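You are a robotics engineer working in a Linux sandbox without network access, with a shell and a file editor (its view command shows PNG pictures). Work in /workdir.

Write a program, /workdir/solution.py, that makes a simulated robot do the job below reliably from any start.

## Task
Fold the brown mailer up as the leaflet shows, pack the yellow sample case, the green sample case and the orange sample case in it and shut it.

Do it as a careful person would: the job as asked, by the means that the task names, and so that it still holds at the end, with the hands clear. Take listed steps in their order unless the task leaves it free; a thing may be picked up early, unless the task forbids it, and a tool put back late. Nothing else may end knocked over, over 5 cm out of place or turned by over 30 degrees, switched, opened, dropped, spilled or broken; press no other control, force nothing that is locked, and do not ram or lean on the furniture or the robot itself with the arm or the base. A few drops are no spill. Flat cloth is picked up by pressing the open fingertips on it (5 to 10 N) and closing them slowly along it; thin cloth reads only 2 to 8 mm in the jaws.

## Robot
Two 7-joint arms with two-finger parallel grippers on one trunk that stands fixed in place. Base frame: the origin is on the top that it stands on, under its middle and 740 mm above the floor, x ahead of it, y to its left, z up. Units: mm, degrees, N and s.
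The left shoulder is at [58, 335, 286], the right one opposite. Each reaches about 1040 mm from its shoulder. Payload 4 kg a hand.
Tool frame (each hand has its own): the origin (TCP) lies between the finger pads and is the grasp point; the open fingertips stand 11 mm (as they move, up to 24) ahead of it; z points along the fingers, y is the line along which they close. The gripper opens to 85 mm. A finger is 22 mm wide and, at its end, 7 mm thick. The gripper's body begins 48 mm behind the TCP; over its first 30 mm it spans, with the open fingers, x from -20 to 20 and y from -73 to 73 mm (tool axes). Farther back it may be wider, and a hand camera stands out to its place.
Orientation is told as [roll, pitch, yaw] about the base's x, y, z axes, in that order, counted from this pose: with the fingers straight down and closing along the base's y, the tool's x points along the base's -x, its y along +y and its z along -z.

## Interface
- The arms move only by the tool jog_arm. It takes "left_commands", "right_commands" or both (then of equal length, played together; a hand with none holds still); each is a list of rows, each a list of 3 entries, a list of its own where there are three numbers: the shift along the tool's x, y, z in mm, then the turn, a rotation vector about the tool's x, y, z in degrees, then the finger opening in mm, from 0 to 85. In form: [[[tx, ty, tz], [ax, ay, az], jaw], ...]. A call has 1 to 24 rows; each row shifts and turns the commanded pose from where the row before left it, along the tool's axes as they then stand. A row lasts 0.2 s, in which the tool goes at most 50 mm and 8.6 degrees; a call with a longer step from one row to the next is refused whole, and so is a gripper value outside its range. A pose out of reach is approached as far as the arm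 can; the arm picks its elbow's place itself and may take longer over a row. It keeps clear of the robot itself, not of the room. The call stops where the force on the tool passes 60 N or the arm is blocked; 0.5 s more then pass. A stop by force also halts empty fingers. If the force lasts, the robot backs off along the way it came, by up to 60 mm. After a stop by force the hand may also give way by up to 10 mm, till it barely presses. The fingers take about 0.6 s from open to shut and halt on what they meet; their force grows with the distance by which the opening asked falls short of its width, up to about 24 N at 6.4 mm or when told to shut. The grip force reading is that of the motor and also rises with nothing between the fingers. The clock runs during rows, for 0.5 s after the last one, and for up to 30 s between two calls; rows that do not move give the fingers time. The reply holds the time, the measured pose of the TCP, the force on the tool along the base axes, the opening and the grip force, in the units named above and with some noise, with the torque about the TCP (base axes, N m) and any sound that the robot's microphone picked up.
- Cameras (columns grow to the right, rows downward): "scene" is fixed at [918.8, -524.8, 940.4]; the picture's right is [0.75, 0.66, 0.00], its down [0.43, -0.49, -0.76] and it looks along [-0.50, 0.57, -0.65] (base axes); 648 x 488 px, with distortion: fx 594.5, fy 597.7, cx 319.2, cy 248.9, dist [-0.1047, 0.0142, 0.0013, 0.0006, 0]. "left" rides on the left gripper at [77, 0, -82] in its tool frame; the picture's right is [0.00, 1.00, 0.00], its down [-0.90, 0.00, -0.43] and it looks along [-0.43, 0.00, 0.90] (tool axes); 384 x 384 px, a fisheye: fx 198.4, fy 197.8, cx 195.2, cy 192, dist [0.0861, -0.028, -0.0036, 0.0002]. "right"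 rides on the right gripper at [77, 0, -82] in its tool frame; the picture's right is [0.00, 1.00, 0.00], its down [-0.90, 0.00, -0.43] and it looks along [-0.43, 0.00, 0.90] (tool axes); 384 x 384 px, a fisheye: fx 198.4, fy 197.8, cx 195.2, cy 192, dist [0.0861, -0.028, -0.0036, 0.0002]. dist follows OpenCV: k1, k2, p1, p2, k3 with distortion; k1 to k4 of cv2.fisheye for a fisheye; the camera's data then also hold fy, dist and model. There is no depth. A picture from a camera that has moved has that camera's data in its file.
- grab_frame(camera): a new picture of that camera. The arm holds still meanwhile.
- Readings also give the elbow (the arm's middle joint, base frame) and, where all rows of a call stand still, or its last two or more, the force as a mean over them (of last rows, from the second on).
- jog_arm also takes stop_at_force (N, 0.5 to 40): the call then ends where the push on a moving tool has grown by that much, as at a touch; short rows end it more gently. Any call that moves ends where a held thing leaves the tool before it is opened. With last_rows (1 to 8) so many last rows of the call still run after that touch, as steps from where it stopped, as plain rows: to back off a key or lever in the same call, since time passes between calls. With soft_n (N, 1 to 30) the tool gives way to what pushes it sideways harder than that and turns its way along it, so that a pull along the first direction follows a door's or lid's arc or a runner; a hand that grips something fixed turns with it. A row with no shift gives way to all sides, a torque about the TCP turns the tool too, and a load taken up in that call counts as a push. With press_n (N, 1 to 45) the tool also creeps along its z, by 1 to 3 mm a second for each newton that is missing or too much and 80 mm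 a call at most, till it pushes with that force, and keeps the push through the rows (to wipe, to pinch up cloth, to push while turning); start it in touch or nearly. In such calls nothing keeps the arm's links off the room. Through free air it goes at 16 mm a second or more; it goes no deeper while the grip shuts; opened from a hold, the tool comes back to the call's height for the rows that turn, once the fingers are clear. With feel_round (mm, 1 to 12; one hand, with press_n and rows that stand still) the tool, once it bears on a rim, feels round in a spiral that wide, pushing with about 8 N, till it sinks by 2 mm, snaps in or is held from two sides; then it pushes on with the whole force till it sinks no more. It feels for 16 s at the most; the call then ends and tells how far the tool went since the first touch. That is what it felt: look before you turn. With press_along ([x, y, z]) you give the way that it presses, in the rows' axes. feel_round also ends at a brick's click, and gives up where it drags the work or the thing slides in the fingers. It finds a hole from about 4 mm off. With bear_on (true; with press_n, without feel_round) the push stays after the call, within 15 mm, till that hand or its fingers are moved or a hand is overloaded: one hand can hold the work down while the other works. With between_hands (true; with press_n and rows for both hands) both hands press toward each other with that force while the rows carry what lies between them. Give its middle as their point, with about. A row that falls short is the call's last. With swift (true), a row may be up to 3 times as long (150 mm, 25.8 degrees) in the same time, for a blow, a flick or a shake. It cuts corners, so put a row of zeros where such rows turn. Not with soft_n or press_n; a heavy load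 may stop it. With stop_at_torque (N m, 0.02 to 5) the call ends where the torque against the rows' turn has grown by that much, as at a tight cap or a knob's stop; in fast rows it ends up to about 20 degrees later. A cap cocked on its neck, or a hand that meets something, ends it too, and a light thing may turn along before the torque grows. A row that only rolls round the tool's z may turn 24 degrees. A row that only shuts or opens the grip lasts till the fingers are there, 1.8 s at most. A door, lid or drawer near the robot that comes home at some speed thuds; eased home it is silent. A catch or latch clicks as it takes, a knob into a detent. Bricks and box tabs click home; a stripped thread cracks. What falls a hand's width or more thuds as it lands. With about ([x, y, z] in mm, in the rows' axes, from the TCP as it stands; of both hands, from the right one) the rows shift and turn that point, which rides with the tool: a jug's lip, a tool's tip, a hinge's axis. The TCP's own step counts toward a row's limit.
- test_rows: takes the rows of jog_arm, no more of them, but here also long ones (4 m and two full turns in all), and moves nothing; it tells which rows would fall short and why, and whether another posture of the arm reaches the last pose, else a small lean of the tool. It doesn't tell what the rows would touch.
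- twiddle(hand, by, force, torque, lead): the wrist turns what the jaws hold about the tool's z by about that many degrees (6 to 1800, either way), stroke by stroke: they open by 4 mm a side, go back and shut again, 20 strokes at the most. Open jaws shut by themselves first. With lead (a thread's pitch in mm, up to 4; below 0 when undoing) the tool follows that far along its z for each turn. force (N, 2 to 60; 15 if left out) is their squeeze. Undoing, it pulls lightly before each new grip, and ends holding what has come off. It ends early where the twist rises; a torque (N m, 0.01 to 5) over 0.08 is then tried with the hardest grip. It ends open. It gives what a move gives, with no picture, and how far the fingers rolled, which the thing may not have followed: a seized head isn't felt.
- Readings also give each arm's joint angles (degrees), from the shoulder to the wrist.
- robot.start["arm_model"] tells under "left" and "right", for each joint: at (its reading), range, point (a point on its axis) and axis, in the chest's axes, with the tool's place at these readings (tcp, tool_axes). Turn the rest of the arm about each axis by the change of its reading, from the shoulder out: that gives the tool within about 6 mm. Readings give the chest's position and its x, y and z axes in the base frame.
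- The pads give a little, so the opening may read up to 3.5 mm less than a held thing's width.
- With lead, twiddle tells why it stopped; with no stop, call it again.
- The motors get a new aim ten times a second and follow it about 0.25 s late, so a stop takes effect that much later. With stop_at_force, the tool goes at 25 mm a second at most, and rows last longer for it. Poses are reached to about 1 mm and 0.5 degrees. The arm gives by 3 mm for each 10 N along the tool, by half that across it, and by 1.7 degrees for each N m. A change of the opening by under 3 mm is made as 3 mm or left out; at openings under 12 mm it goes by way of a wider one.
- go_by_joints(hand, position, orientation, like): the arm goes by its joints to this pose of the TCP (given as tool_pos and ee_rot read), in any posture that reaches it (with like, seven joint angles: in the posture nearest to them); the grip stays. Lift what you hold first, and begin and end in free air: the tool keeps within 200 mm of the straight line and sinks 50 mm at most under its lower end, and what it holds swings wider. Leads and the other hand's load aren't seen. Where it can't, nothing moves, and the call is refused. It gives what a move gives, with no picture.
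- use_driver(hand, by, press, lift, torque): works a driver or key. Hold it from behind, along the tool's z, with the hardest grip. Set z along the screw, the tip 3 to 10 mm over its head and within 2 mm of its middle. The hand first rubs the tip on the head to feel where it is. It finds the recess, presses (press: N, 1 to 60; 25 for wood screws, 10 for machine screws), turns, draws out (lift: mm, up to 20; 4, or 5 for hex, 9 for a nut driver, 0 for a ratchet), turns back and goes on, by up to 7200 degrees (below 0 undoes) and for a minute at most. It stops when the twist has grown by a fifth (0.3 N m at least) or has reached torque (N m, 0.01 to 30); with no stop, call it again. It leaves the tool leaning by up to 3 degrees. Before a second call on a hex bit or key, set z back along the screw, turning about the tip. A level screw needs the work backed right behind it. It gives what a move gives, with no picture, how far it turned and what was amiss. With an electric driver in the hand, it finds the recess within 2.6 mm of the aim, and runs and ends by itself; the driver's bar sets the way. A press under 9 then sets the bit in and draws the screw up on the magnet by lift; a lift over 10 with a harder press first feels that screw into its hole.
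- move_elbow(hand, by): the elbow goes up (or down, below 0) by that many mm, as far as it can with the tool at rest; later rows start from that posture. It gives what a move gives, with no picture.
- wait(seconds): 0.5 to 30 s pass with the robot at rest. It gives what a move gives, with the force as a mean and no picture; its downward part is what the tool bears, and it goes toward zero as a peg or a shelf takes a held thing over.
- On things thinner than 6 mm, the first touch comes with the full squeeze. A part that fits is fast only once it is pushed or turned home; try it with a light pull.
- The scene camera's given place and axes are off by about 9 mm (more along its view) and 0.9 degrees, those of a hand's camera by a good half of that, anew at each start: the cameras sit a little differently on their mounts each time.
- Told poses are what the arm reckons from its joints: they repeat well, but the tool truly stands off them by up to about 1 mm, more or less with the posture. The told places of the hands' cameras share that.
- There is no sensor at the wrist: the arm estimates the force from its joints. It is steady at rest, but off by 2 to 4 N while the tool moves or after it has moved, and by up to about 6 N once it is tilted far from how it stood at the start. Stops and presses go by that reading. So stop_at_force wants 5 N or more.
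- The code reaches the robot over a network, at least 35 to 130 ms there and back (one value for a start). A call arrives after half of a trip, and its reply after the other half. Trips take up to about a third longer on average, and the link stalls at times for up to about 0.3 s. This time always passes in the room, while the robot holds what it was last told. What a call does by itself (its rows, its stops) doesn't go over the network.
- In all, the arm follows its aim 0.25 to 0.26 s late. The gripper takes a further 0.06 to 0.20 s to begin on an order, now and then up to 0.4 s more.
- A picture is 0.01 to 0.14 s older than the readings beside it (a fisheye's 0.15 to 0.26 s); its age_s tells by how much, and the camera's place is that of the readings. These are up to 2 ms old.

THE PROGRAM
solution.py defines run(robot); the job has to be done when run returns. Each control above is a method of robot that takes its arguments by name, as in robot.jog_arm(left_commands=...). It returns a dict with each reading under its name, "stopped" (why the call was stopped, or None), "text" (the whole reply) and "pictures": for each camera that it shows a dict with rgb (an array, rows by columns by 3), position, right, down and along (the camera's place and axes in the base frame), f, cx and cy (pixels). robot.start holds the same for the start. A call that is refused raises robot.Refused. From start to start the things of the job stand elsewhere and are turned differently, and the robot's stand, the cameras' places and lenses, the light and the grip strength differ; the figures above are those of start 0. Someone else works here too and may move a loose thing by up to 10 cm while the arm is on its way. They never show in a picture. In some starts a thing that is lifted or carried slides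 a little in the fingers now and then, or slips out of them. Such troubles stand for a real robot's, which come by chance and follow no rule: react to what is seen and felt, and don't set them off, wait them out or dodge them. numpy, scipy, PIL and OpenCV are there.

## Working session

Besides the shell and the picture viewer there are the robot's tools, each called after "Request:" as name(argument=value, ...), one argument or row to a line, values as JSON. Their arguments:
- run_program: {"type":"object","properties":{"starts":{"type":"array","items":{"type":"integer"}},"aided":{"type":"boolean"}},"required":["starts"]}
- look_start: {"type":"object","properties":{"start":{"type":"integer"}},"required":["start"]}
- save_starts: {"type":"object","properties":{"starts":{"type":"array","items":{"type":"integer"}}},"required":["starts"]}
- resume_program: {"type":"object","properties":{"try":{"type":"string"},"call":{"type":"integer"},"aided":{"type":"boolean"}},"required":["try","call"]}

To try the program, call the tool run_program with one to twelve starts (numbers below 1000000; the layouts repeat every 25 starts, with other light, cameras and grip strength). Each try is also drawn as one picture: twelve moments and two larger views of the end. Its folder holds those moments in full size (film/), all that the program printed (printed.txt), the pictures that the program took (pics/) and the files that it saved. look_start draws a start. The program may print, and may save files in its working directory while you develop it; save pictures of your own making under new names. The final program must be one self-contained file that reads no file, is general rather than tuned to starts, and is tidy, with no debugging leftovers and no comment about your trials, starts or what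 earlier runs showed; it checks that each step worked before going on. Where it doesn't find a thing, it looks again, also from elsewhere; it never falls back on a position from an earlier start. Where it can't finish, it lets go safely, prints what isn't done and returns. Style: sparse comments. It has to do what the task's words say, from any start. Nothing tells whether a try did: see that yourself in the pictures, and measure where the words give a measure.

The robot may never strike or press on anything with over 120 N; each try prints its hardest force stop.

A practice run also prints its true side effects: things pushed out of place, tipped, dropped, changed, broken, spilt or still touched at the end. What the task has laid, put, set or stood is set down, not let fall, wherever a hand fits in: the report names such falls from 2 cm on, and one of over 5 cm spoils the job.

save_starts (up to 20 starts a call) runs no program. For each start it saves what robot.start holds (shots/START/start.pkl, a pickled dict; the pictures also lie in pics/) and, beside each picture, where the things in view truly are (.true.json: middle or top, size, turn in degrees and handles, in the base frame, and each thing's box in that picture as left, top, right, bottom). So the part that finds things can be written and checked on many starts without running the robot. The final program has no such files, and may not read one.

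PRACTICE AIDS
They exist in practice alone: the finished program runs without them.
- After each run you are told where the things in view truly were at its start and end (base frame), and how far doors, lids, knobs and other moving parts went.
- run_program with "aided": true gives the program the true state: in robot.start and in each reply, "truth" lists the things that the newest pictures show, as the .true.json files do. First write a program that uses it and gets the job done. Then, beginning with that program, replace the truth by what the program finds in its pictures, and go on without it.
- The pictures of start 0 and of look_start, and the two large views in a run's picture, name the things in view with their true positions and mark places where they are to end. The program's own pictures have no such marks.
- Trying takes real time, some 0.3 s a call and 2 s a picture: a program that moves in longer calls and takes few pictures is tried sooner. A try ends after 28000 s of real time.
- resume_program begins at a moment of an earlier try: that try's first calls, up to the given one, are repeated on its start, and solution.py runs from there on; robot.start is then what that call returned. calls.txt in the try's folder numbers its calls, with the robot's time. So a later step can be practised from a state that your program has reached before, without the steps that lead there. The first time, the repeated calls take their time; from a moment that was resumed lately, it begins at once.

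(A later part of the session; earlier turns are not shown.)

```bash
cd /workdir; ls; ls tools; cat tools/lib2.py; cat tools/mk.sh
```

```text
__pycache__
pics
runs
shots
solution.py
start0
tools
view
cam.py
dev.py
dry.py
geo.py
last.sh
layouts.py
lib0.py
lib1.py
lib2.py
mk.sh
mont.py
sheet.py
import math
import numpy as np
from scipy.spatial.transform import Rotation as Rot
R0=np.diag([-1.,1,-1])
def sind(a): return math.sin(math.radians(a))
def cosd(a): return math.cos(math.radians(a))
def rot2(a): return np.array([[cosd(a),-sind(a)],[sind(a),cosd(a)]])
def rotv(v): return Rot.from_rotvec(v,degrees=True).as_matrix()
def reach(jaw): return 24-57.2+math.sqrt(57.5**2-(jaw/2-5.7)**2)
def fmt(v,n=1): return '('+' '.join(f'{x:.{n}f}' for x in v)+')'
SHORT={'front wall':'F','back wall':'B','lid':'L','tuck flap':'T'}
for s_,c_ in (('left','l'),('right','r')):
    for n_,k_ in (('front ear','fe'),('back ear','be'),('outer wall','o'),('wall top','t'),('inner wall','i'),('lid wing','w')): SHORT[s_+' '+n_]=c_+k_
def tool(s):
    R=rotv([-s[5],s[4],0])@rotv([0,0,s[3]])@R0
    return s[:3]-R[:,2]*reach(s[6]),R
def at(f=None,r=None,z=None,yaw=None,lean=(None,None),jaw=None):
    return np.array([f,r,z,yaw,*lean,jaw],float)
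HAND={1:'left',-1:'right'}
class Bot:
    def __init__(s,robot):
        s.r=robot; s.last=robot.start; s.o=np.zeros(2); s.a=0.; s.ang={}; s.cases={}; s.cmd={}; s.moved=[]
        for h in HAND:
            j=robot.start[HAND[h]+'_joint angles']; g=robot.start[HAND[h]+'_finger_gap']
            p=robot.start[HAND[h]+'_tool_pos']
            near=j[6]-180+math.degrees(math.atan2(p[1]-335*h,p[0]-58))
            near=h*120
            s.cmd[h]=np.array([0,0,0,near,0,0,0 if g<6 else min(85,g)]); s.cmd[h]=s.measured(h)
        s.note(robot.start)
    def measured(s,h):
        R=Rot.from_euler('xyz',s.last[HAND[h]+'_ee_rot'],degrees=True).as_matrix()@R0
        up=-R[:,2]; n=max(np.hypot(*up[:2]),1e-9); lean=up[:2]/n*math.degrees(math.atan2(n,up[2]))
        Y=rotv([lean[1],-lean[0],0])@R@R0; old=s.cmd[h]
        yaw=old[3]+(math.degrees(math.atan2(Y[1,0],Y[0,0]))-old[3]+180)%360-180
        return np.array([*(s.last[HAND[h]+'_tool_pos']+R[:,2]*reach(old[6])),yaw,*lean,old[6]])
    def note(s,r):
        s.seen={}
        for t in r.get('truth',[]):
            if t['name']=='brown mailer': s.box=t
            if t['name'].startswith('brown mailer ') and 'now' in t: s.seen[SHORT[t['name'][13:]]]=t['now']
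            if 'sample case' in t['name'] and 'centre' in t: s.cases[t['name'].split()[0]]=t
        s.ang.update(s.seen)
    def true_frame(s):
        s.o=np.array(s.box['centre'][:2]); s.a=s.box['yaw']-90
    def local(s,w):
        M=rot2(-s.a); return np.array([*M@(w[:2]-s.o),w[2],w[3]-s.a,*M@w[4:6],w[6]])
    def world(s,w):
        M=rot2(s.a); return np.array([*M@w[:2]+s.o,w[2],w[3]+s.a,*M@w[4:6],w[6]])
    def now(s,h): return s.local(s.cmd[h])
    def force(s,h):
        F=np.array(s.last.get(HAND[h]+'_mean force',s.last[HAND[h]+'_contact_force'])); return np.array([*rot2(-s.a)@F[:2],F[2]])
    def say(s,tag=''):
        o=f"{s.last['time']:.0f}s {tag}"
        for h in s.moved: o+=f" {HAND[h][0].upper()}{fmt(s.local(s.measured(h))[:3])} F{fmt(s.force(h),0)} g{s.last[HAND[h]+'_finger_gap']:.0f}/{s.last[HAND[h]+'_grip_force']:.0f}"
        o+=' | '+' '.join(f'{k}={v:.0f}' for k,v in s.seen.items() if abs(v)>1.4)
        b=s.box; o+=f" | {fmt(rot2(-s.a)@(np.array(b['centre'][:2])-s.o),0)} {b['yaw']-90-s.a:.0f} {b['tilt'] or ''}"
        if s.last['stopped']: o+=' STOP '+s.last['stopped'][11:75]
        extra=[l for l in s.last['text'].split('\n') if not l.startswith(('time','left_','right_','chest','left joints','right joints','stopped'))]
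        if extra: o+=' ## '+' / '.join(extra).replace(' out of reach, approached as far as the arm can','')[:200]
        for h in s.moved:
            e=np.linalg.norm(s.measured(h)[:3]-s.cmd[h][:3])
            if e>12: o+=f' !!{HAND[h]} off {e:.0f} j{fmt(s.last[HAND[h]+"_joint angles"],0)}'
        print(o)
    def move(s,ways,step=40,ang=8,hold=0,tag='.',**kw):
        ways={h:list(w) if isinstance(w,list) else [w] for h,w in ways.items()}
        cur={h:s.now(h) for h in ways}; path=[]
        for i in range(max(map(len,ways.values()))):
            goal={h:np.where(np.isnan(w[i]),cur[h],w[i]) if i<len(w) else cur[h] for h,w in ways.items()}
            n=1
            for h in ways:
                d=goal[h]-cur[h]; n=max(n,math.ceil(max(np.linalg.norm(d[:3])/step,np.linalg.norm(d[3:6])/ang)-1e-6))
            path+=[{h:s.world(cur[h]+(goal[h]-cur[h])*k/n) for h in ways} for k in range(1,n+1)]
            cur=goal
        path+=path[-1:]*hold; s.moved=list(ways)
        for i in range(0,len(path),24):
            rows={HAND[h]+'_commands':[] for h in ways}
            for st in path[i:i+24]:
                for h,w in st.items():
                    (p,R),(q,Q)=tool(s.cmd[h]),tool(w)
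                    rows[HAND[h]+'_commands'].append([(R.T@(q-p)).tolist(),Rot.from_matrix(R.T@Q).as_rotvec(degrees=True).tolist(),float(w[6])])
                    s.cmd[h]=w
            s.last=s.r.jog_arm(**rows,**kw); s.note(s.last)
            if 'out of reach' in s.last['text']:
                s.say(f'{tag} part {i}'); raise RuntimeError("reach")
            if s.last['stopped']:
                for h in ways: s.cmd[h]=s.measured(h)
                if 'held thing left' in s.last['stopped']: return s.move(cur,step,ang,hold,tag)
                break
        if tag!='.' or s.last['stopped'] or 'reach' in s.last['text']: s.say(tag)
        return s.last['stopped']
    def joints(s,h,w):
        w=s.world(w); p,Q=tool(w); c=p-Q[:,2]*309.5
        j1=-h*math.degrees(math.atan2(c[1]-335*h,c[0]-58))
        s.last=s.r.go_by_joints(hand=HAND[h],position=p.tolist(),orientation=Rot.from_matrix(Q@R0).as_euler('xyz',degrees=True).tolist(),like=[j1,20,0,90,0,70,180-j1-h*w[3]])
        s.cmd[h]=w; s.note(s.last)
    def go(s,h,*way,**kw): return s.move({h:list(way)},**kw)
    def wait(s,t,tag='.'):
        s.last=s.r.wait(seconds=t); s.note(s.last)
        if tag!='.': s.say(tag)
    def pic(s,*cams):
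        for c in cams or ('scene',):
            r=s.r.grab_frame(camera=c); s.note(r)
            print('   pic',c,' '.join(f'{k}={v:.0f}' if abs(v)>1.4 else k for k,v in s.seen.items()))
        return r['pictures'][c]
#!/bin/bash
cd /workdir; { cat tools/lib2.py tools/dev.py; echo; echo 'def run(robot):'; echo '    b=Bot(robot); b.true_frame()'; echo '    try:'; sed 's/^/        /'; echo '    except RuntimeError as e: print("END",e); b.pic("scene")'; } > solution.py; python3 -m py_compile solution.py
```

```bash
cd /workdir; cat tools/dev.py; tail -30 solution.py
```

```text
L,R=1,-1
def park(b):
    b.o=np.zeros(2); b.a=0
    b.move({L:at(450,330,280,jaw=0),R:at(450,-150,280,jaw=0)})
    b.joints(L,at(430,300,230,180,(0,0),0)); b.joints(R,at(430,-120,230,-180,(0,0),0))
    print(b.last['time'],b.last['left_joint angles'],b.last['right_joint angles'])
def drag(b,goal=np.array([328.,90])):
    for k in range(6):
        b.true_frame(); c,a=b.o,b.a
        print('at',c,a)
        d=np.linalg.norm(c-goal)
        if d<5 and abs(a)<2: break
        f=30 if c[0]<215 else 0
        b.move({h:[at(f,h*100,25,h*180,(10,0),50),at(z=10)] for h in(L,R)})
        b.move({h:at(z=-4) for h in(L,R)},step=5,hold=2)
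        g=min(1.15+5/d,120/(d+1.7*abs(a)))
        b.o=c+(goal-c)*g; b.a=a*(1-g)
        b.move({h:at(f,h*100,-4,h*180,(10,0)) for h in(L,R)},step=10,hold=1,tag='drag')
        b.move({h:at(z=20) for h in(L,R)})
def arc(fn,a0,a1,d=8): return [fn(a) for a in np.linspace(a0,a1,max(2,int(abs(a1-a0)/d)+1))]
def press(b,h,f,r,yaw,lean,jaw,n=5,tag='hold'):
    Q=tool(at(0,0,0,yaw,lean,jaw))[1]; low=3+11*abs(Q[2,0])+(jaw/2+5)*abs(Q[2,1])
    b.go(h,at(f,r,low+30,yaw,lean,jaw),at(z=low+6))
    b.go(h,at(z=low-n),step=4,hold=2,tag=tag)
def under(hinge,length,a,lean,s=15,w=11):
    c=max(a,90-lean)
    u=hinge+length*cosd(a)+1.5*sind(a)-s*cosd(c)+w*cosd(lean)
    return u,1.5+length*sind(a)-1.5*cosd(a)-s*sind(c)-w*sind(lean)
def precrease(b,top=82):
    b.true_frame(); r=35
    b.move({R:at(z=60),L:[at(z=60),at(160,130,60)]})
    press(b,R,-88,0,-90,(-15,0),0,8)
    def pt(a):
        f,z=under(-54,171.8,a,45); return at(f,r,z)
    b.go(L,at(165,r,30,180,(45,0),0),at(150,r,-28),pt(-3))
    b.go(L,*arc(pt,-3,30),step=15,tag=30)
    b.go(L,*arc(pt,30,top),step=15,hold=20,tag=top)
    b.go(L,*arc(pt,top,30),step=15,tag='rel')
    b.go(L,at(f=135),at(z=180),at(20,r,180,lean=(15,0)))
    b.go(R,at(z=30),at(-90,-150,200,lean=(0,0)),tag='free')
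    def pt(a): return at(-54+150*cosd(a),r,8+150*sind(a))
    b.go(L,*arc(pt,62,0),step=10,tag='flip')
    b.go(L,at(z=60),tag='done')
def front(b,top=148):
    r=35
    b.true_frame()
    b.move({L:at(160,130,60),R:at(-20,-30,160)})
    press(b,R,-12,0,-90,(-20,0),0,8)
    def pt(a):
        lean=np.interp(a,[45,100],[45,28]); f,z=under(54,63.8,a,lean,14); return at(f,r,z,lean=(lean,0))
    b.go(L,at(165,r,30,180,(45,0),0),at(150,r,-28),pt(-6))
    b.go(L,*arc(pt,-6,60),step=10,tag=60)
    b.go(L,*arc(pt,60,top),step=10,hold=22,tag=top)
    b.go(L,*arc(pt,top,70),at(130,r,70),step=10,tag='rel')
    b.go(R,at(z=120))
def back(b,top=150):
    b.true_frame()
    b.go(R,at(80,-180,120,-270,(0,-28),70))
    press(b,R,0,-180,-270,(0,-28),70,5)
    back2(b,top)
def wing_push(a):
    lean=np.interp(a,[100,120],[-10,0]); r=np.interp(a,[122,140],[-110,-75])
    u,z=under(54,159,a,-lean,28,7); return at(-u,r,z,lean=(lean,0))
def back2(b):
    p=wing_push(33)
    b.go(L,at(60,0,200,90,(0,0)),at(-150,-112,200),at(p[0]-8,-112,170,lean=(-10,0)),at(z=p[2]),tag='behind')
    b.go(L,*arc(wing_push,33,110,5),step=15,tag=110)
    back3(b)
def back3(b,top=167):
    def low(a,d): return touch((-54-d*cosd(a),-72,1.5+d*sind(a)),(-sind(a),0,-cosd(a)),90,(0,0))
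    b.go(L,*arc(wing_push,110,140,5),step=15,tag=140)
    b.go(L,low(138,110),low(138,75),step=10,tag='slide')
    b.go(L,low(140,50),step=10,tag='slide')
    b.go(L,*arc(lambda a:low(a,48),140,top,4),hold=22,tag=top)
    b.go(L,*arc(lambda a:low(a,48),top,135,5),low(130,120),step=10,tag='up')
    b.go(L,*arc(wing_push,125,75,5),step=15,tag='rel')
    b.go(L,at(z=270),tag='done')
def touch(p,n,yaw,lean,jaw=0):
    Q=tool(at(0,0,0,yaw,lean,0))[1]; n=np.array(n,float)
    w=max(11*abs(n@Q[:,0])+y*abs(n@Q[:,1])+h*(n@Q[:,2]) for y,h in((6.5,0),(10,14),(13,26)))
    return at(*(np.array(p)+n*(w+1.5)),yaw,lean,jaw)
def on_front(h,a,jaw): return at(54+40*cosd(a),h*35,1.5+38.5*sind(a),h*270,(90-a,h*30),jaw)
def grip_front(b,h):
    p=on_front(h,76,44)
    b.go(h,p+[17,0,70,0,0,0,0],p)
    b.go(h,at(jaw=0),hold=3)
    b.go(h,on_front(h,90,0),ang=4,hold=1,tag='pinch')
def let_front(b,h):
    b.go(h,on_front(h,84,0),at(jaw=36),hold=2); b.go(h,at(75,z=130))
def back_ear(s,a):
    lean=(np.interp(a,[0,60,120],[21,22,18]),s*np.interp(a,[20,60,140],[46,42,5]))
    z=np.interp(a,[60,150],[32,38]); d=31
    return touch((-54-z*cosd(np.interp(a,[0,160],[84,72]))+d*sind(a),s*(95+d*cosd(a)),z),(-cosd(a),s*sind(a),0),s*np.interp(a,[50,120],[270,180]),lean)
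def front_ear(s,a):
    d=30
    return touch((54-d*sind(a),s*(95+d*cosd(a)),40),(cosd(a),s*sind(a),0),s*180,(5,s*10))
def ears(b,s,top=165):
    fn=lambda a:back_ear(s,a); p=fn(0); p[0]-=32
    b.go(s,at(-20,s*190,130,p[3],(20,s*30),0),at(p[0],s*190,110),at(r=s*140,z=70,lean=p[4:6]),p,tag='behind')
    b.go(s,*arc(fn,0,60),step=10,tag=60)
    b.go(s,*arc(fn,60,top),step=10,hold=22,tag=top)
    b.go(s,*arc(fn,top,70),at(-25,s*135,45),at(z=90),step=15,tag='rel')
    fn=lambda a:front_ear(s,a); p=fn(-20)
    b.go(s,at(p[0],p[1],90,p[3],p[4:6],0),p,tag='before')
    b.go(s,*arc(fn,-20,top),step=10,hold=22,tag=top)
    b.go(s,*arc(fn,top,70),at(25,s*135,45),at(z=110),step=15,tag='rel')
def tilt_hold(s,t):
    u,z=rot2(t)@[63,40]; return at(54,s*(u-98),z,lean=(0,-s*(30+t)))
def side_up(s,a):
    u,z=under(98,131,a,45,14,6.5); return at(0,s*u,z,s*180,(10,s*45),0)
def side_over(s,p):
    rho=np.interp(p,[20,70,115,160],[48,34,34,58]); t=min(p*.8,97)
    lean=np.interp(p,[0,45,90,140],[45,18,12,0]); n=np.array([cosd(p),sind(p)]); y=np.array([cosd(lean),-sind(lean)])
    c=np.array([98-6.5*sind(t),65+6.5*cosd(t)])+rho*np.array([-n[1],n[0]])+1.5*n
    pad=c+y*6.5*np.clip(.5+2*n@y,0,1)
    jaw=min(np.interp(p,[15,50],[0,60]),(np.interp(p,[90,130],[109,100])-pad[0])/y[0])
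    u,z=pad+y*jaw/2
    return at(0,s*u,z,s*180,(10,s*lean),jaw)
def nudge_back(b,s,top=92):
    def push(a):
        u,z=under(54,159,a,10,28,7); return at(-u,s*110,z,s*270,(-10,0),0)
    p=push(55)
    b.go(s,at(-20,s*220,170,s*270,(0,0),0),at(p[0],s*200,170,lean=(-10,0)),at(z=p[2]),p)
    b.go(s,*arc(push,55,top,5),step=15,hold=10,tag=top)
    b.go(s,*arc(push,top,65,5),at(r=s*220),step=15,tag='rel')
def side(b,s):
    p=side_up(s,25)
    b.move({s:at(0,s*265,110,s*180,(10,s*45),0),-s:tilt_hold(s,12)},ang=4)
    b.go(s,at(r=p[1]+s*35,z=p[2]-4),p,step=20,tag='under')
    b.go(-s,tilt_hold(s,0),ang=3)
    b.go(s,*arc(lambda a:side_up(s,a),25,85),step=15,tag=85)
    fn=lambda p:side_over(s,p)
    b.go(s,*arc(fn,5,90),step=10,tag=90)
    b.go(s,*arc(fn,90,160),step=10,tag=160)
    b.go(s,at(0,s*89,9,jaw=20),at(0,s*94.5,9,jaw=0),step=3,hold=5,tag='squeeze')
    b.go(s,at(jaw=26),at(z=85),tag='off')
    seat(b,s)
def seat(b,s):
    b.go(s,at(0,s*94,76,lean=(10,0),jaw=0),hold=2)
    b.go(s,at(z=61),step=3,hold=2,tag='seat')
    b.go(s,at(z=110),tag='off')
def turned(w,about,v):
    M=rotv(v); Q=M@tool(w)[1]; up=-Q[:,2]; n=max(np.hypot(*up[:2]),1e-9); lean=up[:2]/n*math.degrees(math.atan2(n,up[2]))
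    Y=rotv([lean[1],-lean[0],0])@Q@R0
    yaw=w[3]+(math.degrees(math.atan2(Y[1,0],Y[0,0]))-w[3]+180)%360-180
    return at(*(M@(w[:3]-about)+about),yaw,lean,w[6])
def wing_pose(s,a):
    lean=(np.interp(a,[0,60,150],[16,22,26]),s*np.interp(a,[20,70,120,160],[54,44,30,10])); d=38
    return touch((-54+d*sind(a)+np.interp(a,[0,90,170],[4,0,-4]),s*(87+d*cosd(a)),106),(-cosd(a),s*sind(a),0),s*np.interp(a,[60,140],[270,180]),lean)
def wing(b,s,top=165):
    fn=lambda a:wing_pose(s,a); p=fn(0); p[0]-=16
    b.go(s,at(0,s*190,150,s*270,(16,s*35),0),at(p[0],s*175,120,lean=p[4:6]),p,tag='behind')
    b.go(s,*arc(fn,0,60),step=10,tag=60)
    b.go(s,*arc(fn,60,top),step=10,hold=22,tag=top)
    b.go(s,*arc(fn,top,75),at(0,s*150,115),step=15,tag='rel')
def flap_pose(a,jaw=0): return turned(at(-54,61,211,FY,(0,75),jaw),np.array([-54,0,169.5]),[0,a,0])
FY=90
def flap(b,top=96):
    p=flap_pose(0,44)
    b.go(L,at(-10,190,200,180,(0,30)),p+[0,70,19,0,0,0,0],p,tag='on flap')
    b.go(L,at(jaw=0),hold=3,tag='clamp')
    b.go(L,*arc(flap_pose,0,50),tag=50)
    b.go(L,*arc(flap_pose,50,top),hold=3,tag=top)
    b.go(L,*arc(flap_pose,top,58),at(jaw=26),hold=2,tag='open')
    p=flap_pose(58,26); b.go(L,p+[*(-70*tool(p)[1][:,2]),0,0,0,0],tag='out')
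def tuck_pose(l,r=0,yaw=270):
    t=np.interp(l,[-2,5,25,42,52],[48,68,82,100,111]); lean=np.interp(l,[45,66],[0,8])
    e=np.array([sind(l),cosd(l)]); g=np.array([sind(l+t),cosd(l+t)]); y=np.array([cosd(lean),-sind(lean)])
    pad=np.array([-54,64.5])+105*e+np.interp(l,[0,40],[32,38])*g+1.5*np.array([-g[1],g[0]])
    n=np.array([-e[1],e[0]]); jaw=np.clip((1.5-(pad-[-54,64.5])@n)/-(y@n),40,85)
    f,z=pad-y*jaw/2
    return at(f,r,z,yaw,(lean,0),jaw)
def shut(b,h=L):
    fn=lambda l:tuck_pose(l,0,h*270); p=fn(-2)
    b.go(h,at(20,h*150,250,h*270,(0,h*10),p[6]),p+[0,0,40,0,0,0,0],tag='over')
    for a0,a1 in((-2,8),(8,25),(25,42),(42,54),(54,66)): b.go(h,*arc(fn,a0,a1,3),step=8,tag=a1)
    b.pic(HAND[-h])
    b.go(h,at(30,0,64.5+1.6+(30-42+54)*math.tan(math.radians(22)),lean=(0,0),jaw=84),step=5,tag='opened')
    b.go(h,at(55,0,76),step=4,tag='down')
    b.go(h,at(z=64),step=4,hold=20,tag='shut')
    b.go(h,at(z=130),tag='off')
def backstop(b,h=R):
    b.go(h,at(20,h*170,220,h*180,(0,0),0),at(20,h*170,250,h*60),at(-120,h*120,200,0,(-15,0)),at(-95,0,120,0,(-30,0),60),at(z=52),tag='behind')
    b.go(h,at(-64),step=5,tag='backstop')
    t=np.interp(l,[-2,5,25,42,52],[48,68,82,100,111]); lean=np.interp(l,[45,66],[0,8])
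    e=np.array([sind(l),cosd(l)]); g=np.array([sind(l+t),cosd(l+t)]); y=np.array([cosd(lean),-sind(lean)])
    pad=np.array([-54,64.5])+105*e+np.interp(l,[0,40],[32,38])*g+1.5*np.array([-g[1],g[0]])
    n=np.array([-e[1],e[0]]); jaw=np.clip((1.5-(pad-[-54,64.5])@n)/-(y@n),40,85)
    f,z=pad-y*jaw/2
    return at(f,r,z,yaw,(lean,0),jaw)
def shut(b,h=L):
    fn=lambda l:tuck_pose(l,0,h*270); p=fn(-2)
    b.go(h,at(20,h*150,250,h*270,(0,h*10),p[6]),p+[0,0,40,0,0,0,0],tag='over')
    for a0,a1 in((-2,8),(8,25),(25,42),(42,54),(54,66)): b.go(h,*arc(fn,a0,a1,3),step=8,tag=a1)
    b.pic(HAND[-h])
    b.go(h,at(30,0,64.5+1.6+(30-42+54)*math.tan(math.radians(22)),lean=(0,0),jaw=84),step=5,tag='opened')
    b.go(h,at(55,0,76),step=4,tag='down')
    b.go(h,at(z=64),step=4,hold=20,tag='shut')
    b.go(h,at(z=130),tag='off')
def backstop(b,h=R):
    b.go(h,at(20,h*170,220,h*180,(0,0),0),at(20,h*170,250,h*60),at(-120,h*120,200,0,(-15,0)),at(-95,0,120,0,(-30,0),60),at(z=52),tag='behind')
    b.go(h,at(-64),step=5,tag='backstop')

def run(robot):
    b=Bot(robot); b.true_frame()
    try:
        b.cmd[R][3]=-270
        b.go(L,at(0,200,220,200,(0,30)))
        backstop(b); b.true_frame(); b.pic('scene')
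        shut(b)
        b.go(R,at(-100),at(z=150))
        for k in range(3): b.wait(10,'wait')
        b.pic('right','left')
    except RuntimeError as e: print("END",e); b.pic("scene")
```

```bash
cd /workdir; cat tools/geo.py; cat tools/dry.py; cat tools/cam.py; cat tools/layouts.py; cat tools/last.sh; cat tools/mont.py
```

```text
import numpy as np, cv2, sys, os
sys.path.insert(0,os.path.dirname(__file__))
exec(open(os.path.dirname(os.path.abspath(__file__))+'/lib2.py').read())
def grid(poly,s=2.5):
    P=np.array(poly,np.float32); lo,hi=P.min(0),P.max(0)
    g=np.array([(a,b) for a in np.arange(lo[0],hi[0],s) for b in np.arange(lo[1],hi[1],s) if cv2.pointPolygonTest(P,(float(a),float(b)),False)>=0])
    e=[P[i]+(P[(i+1)%len(P)]-P[i])*t for i in range(len(P)) for t in np.linspace(0,1,int(np.linalg.norm(P[(i+1)%len(P)]-P[i])/1.5)+2)]
    g=np.vstack([g,e]); return np.c_[g,np.full(len(g),1.5)]
def rect(f0,f1,r0,r1): return [(f0,r0),(f1,r0),(f1,r1),(f0,r1)]
PAN={'F':(None,(54,0),(1,0),rect(54,117.8,-95,95)),'B':(None,(-54,0),(-1,0),rect(-117,-54,-95,95)),
 'L':('B',(-117,0),(-1,0),rect(-222,-117,-87,87)),'T':('L',(-222,0),(-1,0),[(-222,82),(-266,82),(-278,70),(-278,-70),(-266,-82),(-222,-82)])}
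for c,s in (('l',-1),('r',1)):
    m=lambda p:[(a,b*s) for a,b in p]
    PAN[c+'fe']=('F',(0,95*s),(0,s),m([(117.8,95),(117.8,127),(99,145),(56,145),(56,95)]))
    PAN[c+'be']=('B',(0,95*s),(0,s),m([(-117,95),(-117,127),(-99,145),(-56,145),(-56,95)]))
    PAN[c+'o']=(None,(0,98*s),(0,s),m(rect(-54,54,98,161.5)))
    PAN[c+'t']=(c+'o',(0,161.5*s),(0,s),m(rect(-54,54,161.5,168)))
    PAN[c+'i']=(c+'t',(0,168*s),(0,s),m(rect(-50,50,168,229)))
    PAN[c+'w']=('L',(0,87*s),(0,s),m([(-121,87),(-132,109),(-147,128),(-163,142),(-199,142),(-217,87)]))
PTS={k:grid(v[3]) for k,v in PAN.items()}; PTS['base']=grid(rect(-54,54,-98,98),4)
def fold(k,P,A):
    while k in PAN:
        par,o,d,_=PAN[k]; o=np.array([*o,1.5]); ax=np.cross([*d,0],[0,0,1])
        P=(P-o)@rotv(ax*A.get(k,0)).T+o; k=par
    return P
def boxes(g):
    B={}; e=reach(g); W=63+13*g/85
    for s,n in((1,'+'),(-1,'-')):
        y=lambda a,b:sorted((s*a,s*b))
        B['tip'+n]=(-11,11,*y(g/2,g/2+6.5),0,14); B['pad'+n]=(-11,11,*y(g/2,g/2+10),14,26); B['fin'+n]=(-11,11,*y(g/2,g/2+13),26,38)
        B['kn1'+n]=(-14,14,*y(g/2,g/2+24),38,44); B['kn2'+n]=(-14,14,*y(g/2-3,min(g/2+35,W)),44,60)
        B['lk'+n]=(-20,20,*y(0,min(g/2+50,W)),60,76)
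    B['body']=(-20,20,-W,W,76,110); B['box']=(-57,45,-40,40,110,150); B['cam']=(45,100,-22,22,108,142)
    return B
def sdf(w,P):
    p,Q=tool(w); X=(P-w[:3])@Q*[1,1,-1]; out={}
    for n,b in boxes(w[6]).items():
        b=np.array(b).reshape(3,2); q=np.abs(X-b.mean(1))-(b[:,1]-b[:,0])/2
        out[n]=(np.linalg.norm(np.maximum(q,0),axis=1)+np.minimum(q.max(1),0)).min()
    q=np.c_[np.hypot(X[:,0],X[:,1])-45,np.abs(X[:,2]-230)-120]
    out['wr']=(np.linalg.norm(np.maximum(q,0),axis=1)+np.minimum(q.max(1),0)).min()
    return out
def cloud(w):
    p,Q=tool(w); X=[]
    for b in list(boxes(w[6]).values())+[(-38,38,-38,38,150,350)]:
        X+=[(x,y,h) for x in np.linspace(b[0],b[1],4) for y in np.linspace(b[2],b[3],4) for h in np.linspace(b[4],b[5],2+int((b[5]-b[4])/15))]
    return (np.array(X)*[1,1,-1])@Q.T+w[:3]
ORG=np.array([328,90,0])
def check(w,A,other=None,lim=8,tag='',h=0):
    o=[]
    if h:
        d=np.linalg.norm(w[:3]+ORG-tool(w)[1][:,2]*333-[58,335*h,286])
        if d<265 or d>710: o.append(f'REACH {d:.0f}')
    for k,P in PTS.items():
        d=sdf(w,fold(k,P,A)); n=min(d,key=d.get)
        if d[n]-1.5<lim: o.append(f'{k}:{n} {d[n]-1.5:.0f}')
    z=cloud(w)[:,2].min()
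    if z<lim: o.append(f'table {z:.0f}')
    if other is not None:
        d=sdf(w,cloud(other)); n=min(d,key=d.get)
        if d[n]<40: o.append(f'hand:{n} {d[n]:.0f}')
    print(tag,fmt(w,0),', '.join(o))
def touch(p,n,yaw,lean,jaw=0):
    Q=tool(at(0,0,0,yaw,lean,0))[1]; n=np.array(n,float)
    w=max(11*abs(n@Q[:,0])+y*abs(n@Q[:,1])+h*(n@Q[:,2]) for y,h in((6.5,0),(10,14),(13,26)))
    return at(*(np.array(p)+n*(w+1.5)),yaw,lean,jaw)
import sys,numpy as np
from scipy.spatial.transform import Rotation as Rot
src=open('/workdir/solution.py').read(); G={}; exec(src,G)
R0=np.diag([-1.,1,-1]); cx,cy=map(float,sys.argv[1:3]) if len(sys.argv)>2 else (330,90)
class Fake:
    Refused=Exception
    def __init__(s):
        s.P={'left':np.array([400.,300,200]),'right':np.array([400.,-120,200])}; s.Q={h:np.diag([1.,-1,-1]) for h in s.P}; s.g={h:0 for h in s.P}; s.t=0; s.start=s.rep()
    def rep(s):
        r=dict(time=s.t,stopped=None,text='',pictures=dict(left=0,right=0,scene=0),truth=[dict(name='brown mailer',centre=[cx,cy,2],yaw=90,tilt=0)])
        for h in s.P: r.update({h+'_tool_pos':s.P[h],h+'_ee_rot':Rot.from_matrix(s.Q[h]@R0).as_euler('xyz',degrees=True),h+'_finger_gap':s.g[h],h+'_grip_force':0,h+'_contact_force':[0,0,0],h+'_joint angles':[0]*7})
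        return r
    def jog_arm(s,**k):
        for h in s.P:
            ds=[]
            for t,a,g in k.get(h+'_commands',[]):
                if np.linalg.norm(t)>50 or np.linalg.norm(a)>8.6: W('step',h,t,a)
                s.P[h]=s.P[h]+s.Q[h]@t; s.Q[h]=s.Q[h]@Rot.from_rotvec(a,degrees=True).as_matrix(); s.g[h]=g
                ds.append(np.linalg.norm(s.P[h]-s.Q[h][:,2]*309.5-[58,335 if h=='left' else -335,286]))
            if ds and(min(ds)<256 or max(ds)>720): W(h,f'{min(ds):.0f} {max(ds):.0f} row {np.argmin(ds)}/{len(ds)}')
        s.t+=.5+.2*max(len(v) for n,v in k.items() if 'commands' in n); return s.rep()
    def go_by_joints(s,hand,position,orientation,like):
        s.P[hand]=np.array(position); s.Q[hand]=Rot.from_euler('xyz',orientation,degrees=True).as_matrix()@R0; return s.rep()
    def wait(s,seconds): s.t+=seconds; return s.rep()
    def grab_frame(s,camera): return s.rep()
def W(*a):
    f=sys._getframe(); n=[]
    while f:
        if f.f_globals is G and f.f_code.co_name not in('move','go'): n.append(f'{f.f_code.co_name}:{f.f_lineno}')
        f=f.f_back
    print(*a,n[:2])
G['print']=lambda *a,**k:None
r=Fake(); G['run'](r); print('time',r.t)
import numpy as np, json, cv2
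from PIL import Image
def load(n):
    c=json.load(open(n.replace('.png','.json'))); c['rgb']=np.array(Image.open(n).convert('RGB')); return c
def project(c,P):
    P=np.asarray(P,float); d=P-np.array(c['position'])
    x=d@np.array(c['right']);y=d@np.array(c['down']);z=d@np.array(c['along']);k=c['dist']
    if c['model']=='fisheye':
        r=np.hypot(x,y)+1e-9;t=np.arctan2(r,z);t2=t*t
        s=t*(1+t2*(k[0]+t2*(k[1]+t2*(k[2]+t2*k[3]))))/r;u=x*s;v=y*s;ok=t<1.15
    else:
        ok=z>1;z=np.maximum(z,1);x=x/z;y=y/z;r2=x*x+y*y;s=1+r2*(k[0]+r2*(k[1]+r2*k[4]));ok&=r2<1
        u=x*s+2*k[2]*x*y+k[3]*(r2+2*x*x);v=y*s+k[2]*(r2+2*y*y)+2*k[3]*x*y
    return np.stack([np.where(ok,c['cx']+c['f']*u,-99),np.where(ok,c['cy']+c['fy']*v,-99)],-1)
def ortho(c,o,ex,ey,w,h,s,z=3):
    g=np.mgrid[0:int(h*s),0:int(w*s)]/s
    P=np.array([o[0],o[1],z])+g[1][...,None]*np.array([*ex,0])+g[0][...,None]*np.array([*ey,0])
    uv=project(c,P).astype(np.float32)
    return cv2.remap(c['rgb'],uv[...,0],uv[...,1],cv2.INTER_CUBIC)
import json,glob,numpy as np,cv2
def things(n):
    T={}
    for f in glob.glob(f'shots/{n}/pics/*.true.json'):
        for t in json.load(open(f))['things']: T[t['name']]=t
    return T
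half=[(117.8,0),(117.8,127),(99,145),(56,145),(54,98),(54,168),(50,168),(50,229),(-50,229),(-50,168),(-54,168),(-54,98),(-56,145),(-99,145),(-117,127),(-117,87),(-132,109),(-147,128),(-163,142),(-199,142),(-217,87),(-222,82),(-278,82),(-278,0)]
OUT=np.array(half+[(a,-b) for a,b in half[::-1]],float)
if __name__=='__main__':
    s=.3; W,H=int(1250*s),int(650*s); im=np.full((H*5,W*5,3),255,np.uint8)
    for n in range(25):
        T=things(n); ox,oy=n%5*W,n//5*H
        P=lambda p:np.round(np.stack([ox+(600-np.array(p)[...,1])*s,oy+(480-np.array(p)[...,0])*s],-1)).astype(np.int32)
        def place(c,yaw,pts):
            a=np.radians(yaw); R=np.array([[np.cos(a),-np.sin(a)],[np.sin(a),np.cos(a)]]); return np.array(c[:2])+np.array(pts)@R.T
        b=T['brown mailer']; cv2.fillPoly(im,[P(place(b['centre'],b['yaw']-90,OUT))],(120,170,210))
        cv2.polylines(im,[P(place([335,80],0,OUT))],True,(0,0,0))
        o=f"{n}: box {b['centre'][:2]} {b['yaw']}"
        for k,t in T.items():
            if k.startswith('brown') or 'size' not in t or 'centre' not in t: continue
            a,c=t['size'][0]/2,t['size'][1]/2
            col={'yel':(0,220,220),'gre':(0,160,0),'ora':(0,120,255)}.get(k[:3],(150,150,150)) if 'sample' in k else (150,150,150)
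            cv2.fillPoly(im,[P(place(t['centre'],t['yaw'],[(a,c),(a,-c),(-a,-c),(-a,c)]))],col)
        for c in((0,0),(60,330),(60,-330)): cv2.circle(im,tuple(P(c).tolist()),14,(60,60,60),1)
        cv2.line(im,tuple(P((397,520)).tolist()),tuple(P((397,-640)).tolist()),(255,0,0))
        cv2.putText(im,str(n),(ox+2,oy+14),0,.5,(0,0,0))
    cv2.imwrite('view/a.png',im)
#!/bin/bash
# last.sh [npics] [cols] [scale]
cd /workdir; date; d=$(ls -d runs/* | tail -1); echo $d; cut -c1-300 $d/printed.txt
[ -n "$1" ] && python3 tools/mont.py view/a.png ${2:-3} ${3:-1} $(ls $d/pics/*.png | grep -v /000_ | tail -$1)
true
import sys,glob
from PIL import Image,ImageDraw
# usage: mont.py out cols scale files...
out,cols,sc=sys.argv[1],int(sys.argv[2]),float(sys.argv[3]); f=sys.argv[4:]
ims=[Image.open(n).convert('RGB') for n in f]
ims=[i.resize((int(i.width*sc),int(i.height*sc)),Image.LANCZOS) for i in ims]
w=max(i.width for i in ims);h=max(i.height for i in ims)
S=Image.new('RGB',(w*cols,h*((len(ims)+cols-1)//cols)))
for k,i in enumerate(ims):
    ImageDraw.Draw(i).text((3,3),f[k].split('/')[-1],fill=(0,255,0))
    S.paste(i,((k%cols)*w,(k//cols)*h))
S.save(out)
```

```bash
cd /workdir; ls runs | tail -5; ls runs/041_start7 runs/041_start7/film runs/041_start7/pics; tail -25 runs/041_start7/calls.txt | cut -c1-200; cut -c1-260 runs/041_start7/printed.txt | tail -30; ls view
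```

```text
038_start7
039_start7
040_start7
041_start7
042_start7
runs/041_start7:
calls.txt
film
film.png
pics
printed.txt
solution.py

runs/041_start7/film:
00_316s.png
01_334s.png
02_334s.png
03_352s.png
04_372s.png
05_372s.png
06_392s.png
07_392s.png
08_414s.png
09_441s.png
10_441s.png
11_462s.png

runs/041_start7/pics:
209_right.json
209_right.png
217_right.json
217_right.png
226_right.json
226_right.png
227_left.json
227_left.png
153 390.0 s jog_arm
154 392.0 s jog_arm
155 395.3 s jog_arm
156 398.6 s jog_arm
157 399.6 s jog_arm
158 401.0 s jog_arm
159 402.2 s jog_arm
160 403.6 s jog_arm
161 403.6 s grab_frame
162 409.3 s jog_arm
163 410.0 s jog_arm
164 414.4 s jog_arm
165 416.7 s jog_arm
166 418.8 s jog_arm
167 420.4 s jog_arm
168 420.4 s grab_frame
169 421.9 s jog_arm
170 423.9 s jog_arm
171 429.0 s jog_arm
172 430.1 s jog_arm
173 440.7 s wait
174 451.2 s wait
175 461.7 s wait
176 461.8 s grab_frame
177 461.8 s grab_frame
334s 60 R(-26.4 -116.8 106.6) F(-3 -1 -0) g0/15 | lw=48 F=91 lt=81 rt=84 ri=95 ro=90 lo=90 li=98 B=91 L=5 | (-0 -1) 1 2
344s 165 R(-35.7 -53.5 107.0) F(1 -1 0) g0/17 | lw=160 F=90 L=-2 rt=84 ri=95 lt=81 ro=90 li=98 lo=90 B=89 | (-1 1) -1 
350s rel R(0.7 -150.0 115.6) F(-1 0 1) g0/16 | F=90 rt=84 ri=95 ro=90 lw=94 lt=81 lo=90 B=89 li=98 | (-1 0) 0 
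361s pinch R(53.9 -34.8 41.5) F(-1 1 1) g3/16 | F=89 lt=81 li=98 lo=90 lw=94 B=88 L=-2 ri=95 rt=84 ro=90 | (-0 -2) 0 1
365s behind L(-88.0 123.7 106.7) F(1 2 0) g0/14 | F=89 lt=81 li=98 lo=90 rt=84 lw=94 B=88 ro=90 ri=95 L=-2 | (-1 0) 0 1
367s 60 L(-25.8 115.7 107.0) F(-2 4 -0) g0/14 | rw=65 F=89 rt=84 lt=81 li=98 lo=90 ro=90 ri=95 lw=94 B=88 L=-3 | (0 1) -1 1
377s 165 L(-35.4 52.8 106.8) F(3 1 -3) g0/15 | rw=154 F=89 L=-4 lt=81 rt=84 li=98 lo=90 ri=95 ro=90 B=88 | (-1 -1) 1 1
382s rel L(-0.1 149.4 116.1) F(1 -1 -3) g0/14 | F=89 lt=81 li=98 lo=90 rw=90 rt=84 lw=93 ro=90 B=88 ri=95 L=-3 | (-1 0) 0 1
389s on flap L(-53.7 59.1 212.4) F(0 3 -1) g44/0 | F=89 lt=81 li=98 lo=90 rw=90 lw=92 B=88 L=-3 ri=95 rt=84 | (0 0) 0 1
390s clamp L(-56.0 59.5 212.7) F(-6 5 -0) g3/15 | F=89 lt=81 li=98 lo=90 T=5 rw=89 lw=90 B=88 L=-2 ri=95 rt=84 | (2 -0) -2 1
392s 50 L(-23.4 60.5 198.4) F(-3 3 1) g3/15 | F=89 lt=81 li=98 lo=90 rw=89 T=52 lw=89 B=87 rt=84 ri=95 | (1 1) -2 1
395s 96 L(-13.8 60.1 166.6) F(-3 4 0) g3/15 | rw=89 F=90 lt=81 li=98 lo=90 T=98 rt=84 lw=89 B=87 ri=95 | (1 1) -2 1
399s open L(-18.9 59.8 192.8) F(-2 -0 -1) g26/0 | F=90 lt=81 li=98 rw=89 lo=90 T=55 lw=90 B=88 L=-2 rt=84 ri=95 | (0 1) 0 
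400s out L(-3.9 127.8 202.7) F(-1 2 -1) g26/0 | F=90 lt=81 li=98 lo=90 rw=89 lw=90 B=88 L=-2 ri=95 rt=84 ro=90 | (0 0) 0 1
   pic right rw=89 lt=81 lw=90 rt=84 lo=90 T=50 li=98 ro=90 ri=95 L F=90
410s over L(-30.3 -1.5 228.4) F(-1 0 -2) g41/0 | T=50 lt=81 lw=90 lo=90 rw=89 li=98 rt=84 B=89 F=90 ri=95 | (0 0) 0 
414s 25 L(6.4 -1.4 151.9) F(1 -1 4) g42/2 | T=38 L=57 F=90 lw=90 rw=89 lt=81 rt=84 li=98 lo=90 ri=95 ro=90 | (-6 0) 0 26
417s 42 L(14.2 -0.3 114.7) F(1 -1 -1) g53/0 | T=47 L=60 F=90 lw=90 rw=89 lt=81 rt=84 li=98 ri=95 lo=90 ro=90 | (-63 1) 0 
419s 54 L(13.3 -0.7 94.3) F(0 -2 -1) g60/0 | T=47 F=90 L=70 lw=90 rw=89 lt=81 rt=84 li=98 ri=95 lo=90 ro=90 | (-76 2) -1 
420s 66 L(10.7 -1.0 76.1) F(1 -1 -2) g72/0 | T=47 F=90 L=76 lw=90 rw=89 lt=81 rt=84 li=98 ri=95 lo=90 ro=90 B=91 | (-90 2) 0 
   pic right T=47 F=90 L=76 lw=90 rw=89 lt=81 rt=84 li=98 ri=95 lo=90 ro=90 B=91
422s opened L(30.1 -1.1 84.8) F(0 1 -2) g85/0 | T=51 F=90 L=68 lw=90 rw=89 lt=81 rt=84 li=98 ri=95 lo=90 ro=90 B=91 | (-93 1) 0 
424s down L(55.0 -0.2 77.6) F(-2 -1 -2) g85/0 | T=55 F=90 L=62 lw=90 rw=89 lt=81 rt=84 li=98 ri=95 lo=90 ro=90 B=91 | (-93 1) 0 2
429s shut L(55.1 -0.6 65.7) F(0 0 -3) g85/0 | T=57 F=90 L=52 lw=90 rw=89 lt=81 rt=84 li=98 ri=95 lo=90 ro=90 B=91 | (-97 1) 0 
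430s off L(55.3 -0.8 132.0) F(1 -2 -2) g85/0 | T=51 F=90 L=41 lw=90 rw=89 lt=81 rt=84 li=98 ri=95 lo=90 ro=90 B=91 | (-98 1) 0 
441s wait L(55.2 -0.8 131.6) F(0 -2 -2) g84/0 | T=51 F=90 L=41 lw=90 rw=89 lt=81 rt=84 li=98 ri=95 lo=90 ro=90 B=91 | (-98 1) 0 
451s wait L(55.2 -0.8 131.6) F(1 -2 -2) g84/0 | T=51 F=90 L=41 lw=90 rw=89 lt=81 rt=84 li=98 ri=95 lo=90 ro=90 B=91 | (-98 1) 0 
462s wait L(55.2 -0.8 131.6) F(1 -2 -2) g84/0 | T=51 F=90 L=41 lw=90 rw=89 lt=81 rt=84 li=98 ri=95 lo=90 ro=90 B=91 | (-98 1) 0 
   pic right T=51 F=90 L=41 lw=90 rw=89 lt=81 rt=84 li=98 ri=95 lo=90 ro=90 B=91
   pic left T=51 F=90 L=41 lw=90 rw=89 lt=81 rt=84 li=98 ri=95 lo=90 ro=90
a.png
leaf.png
s0.png
s1.png
s2.png
```

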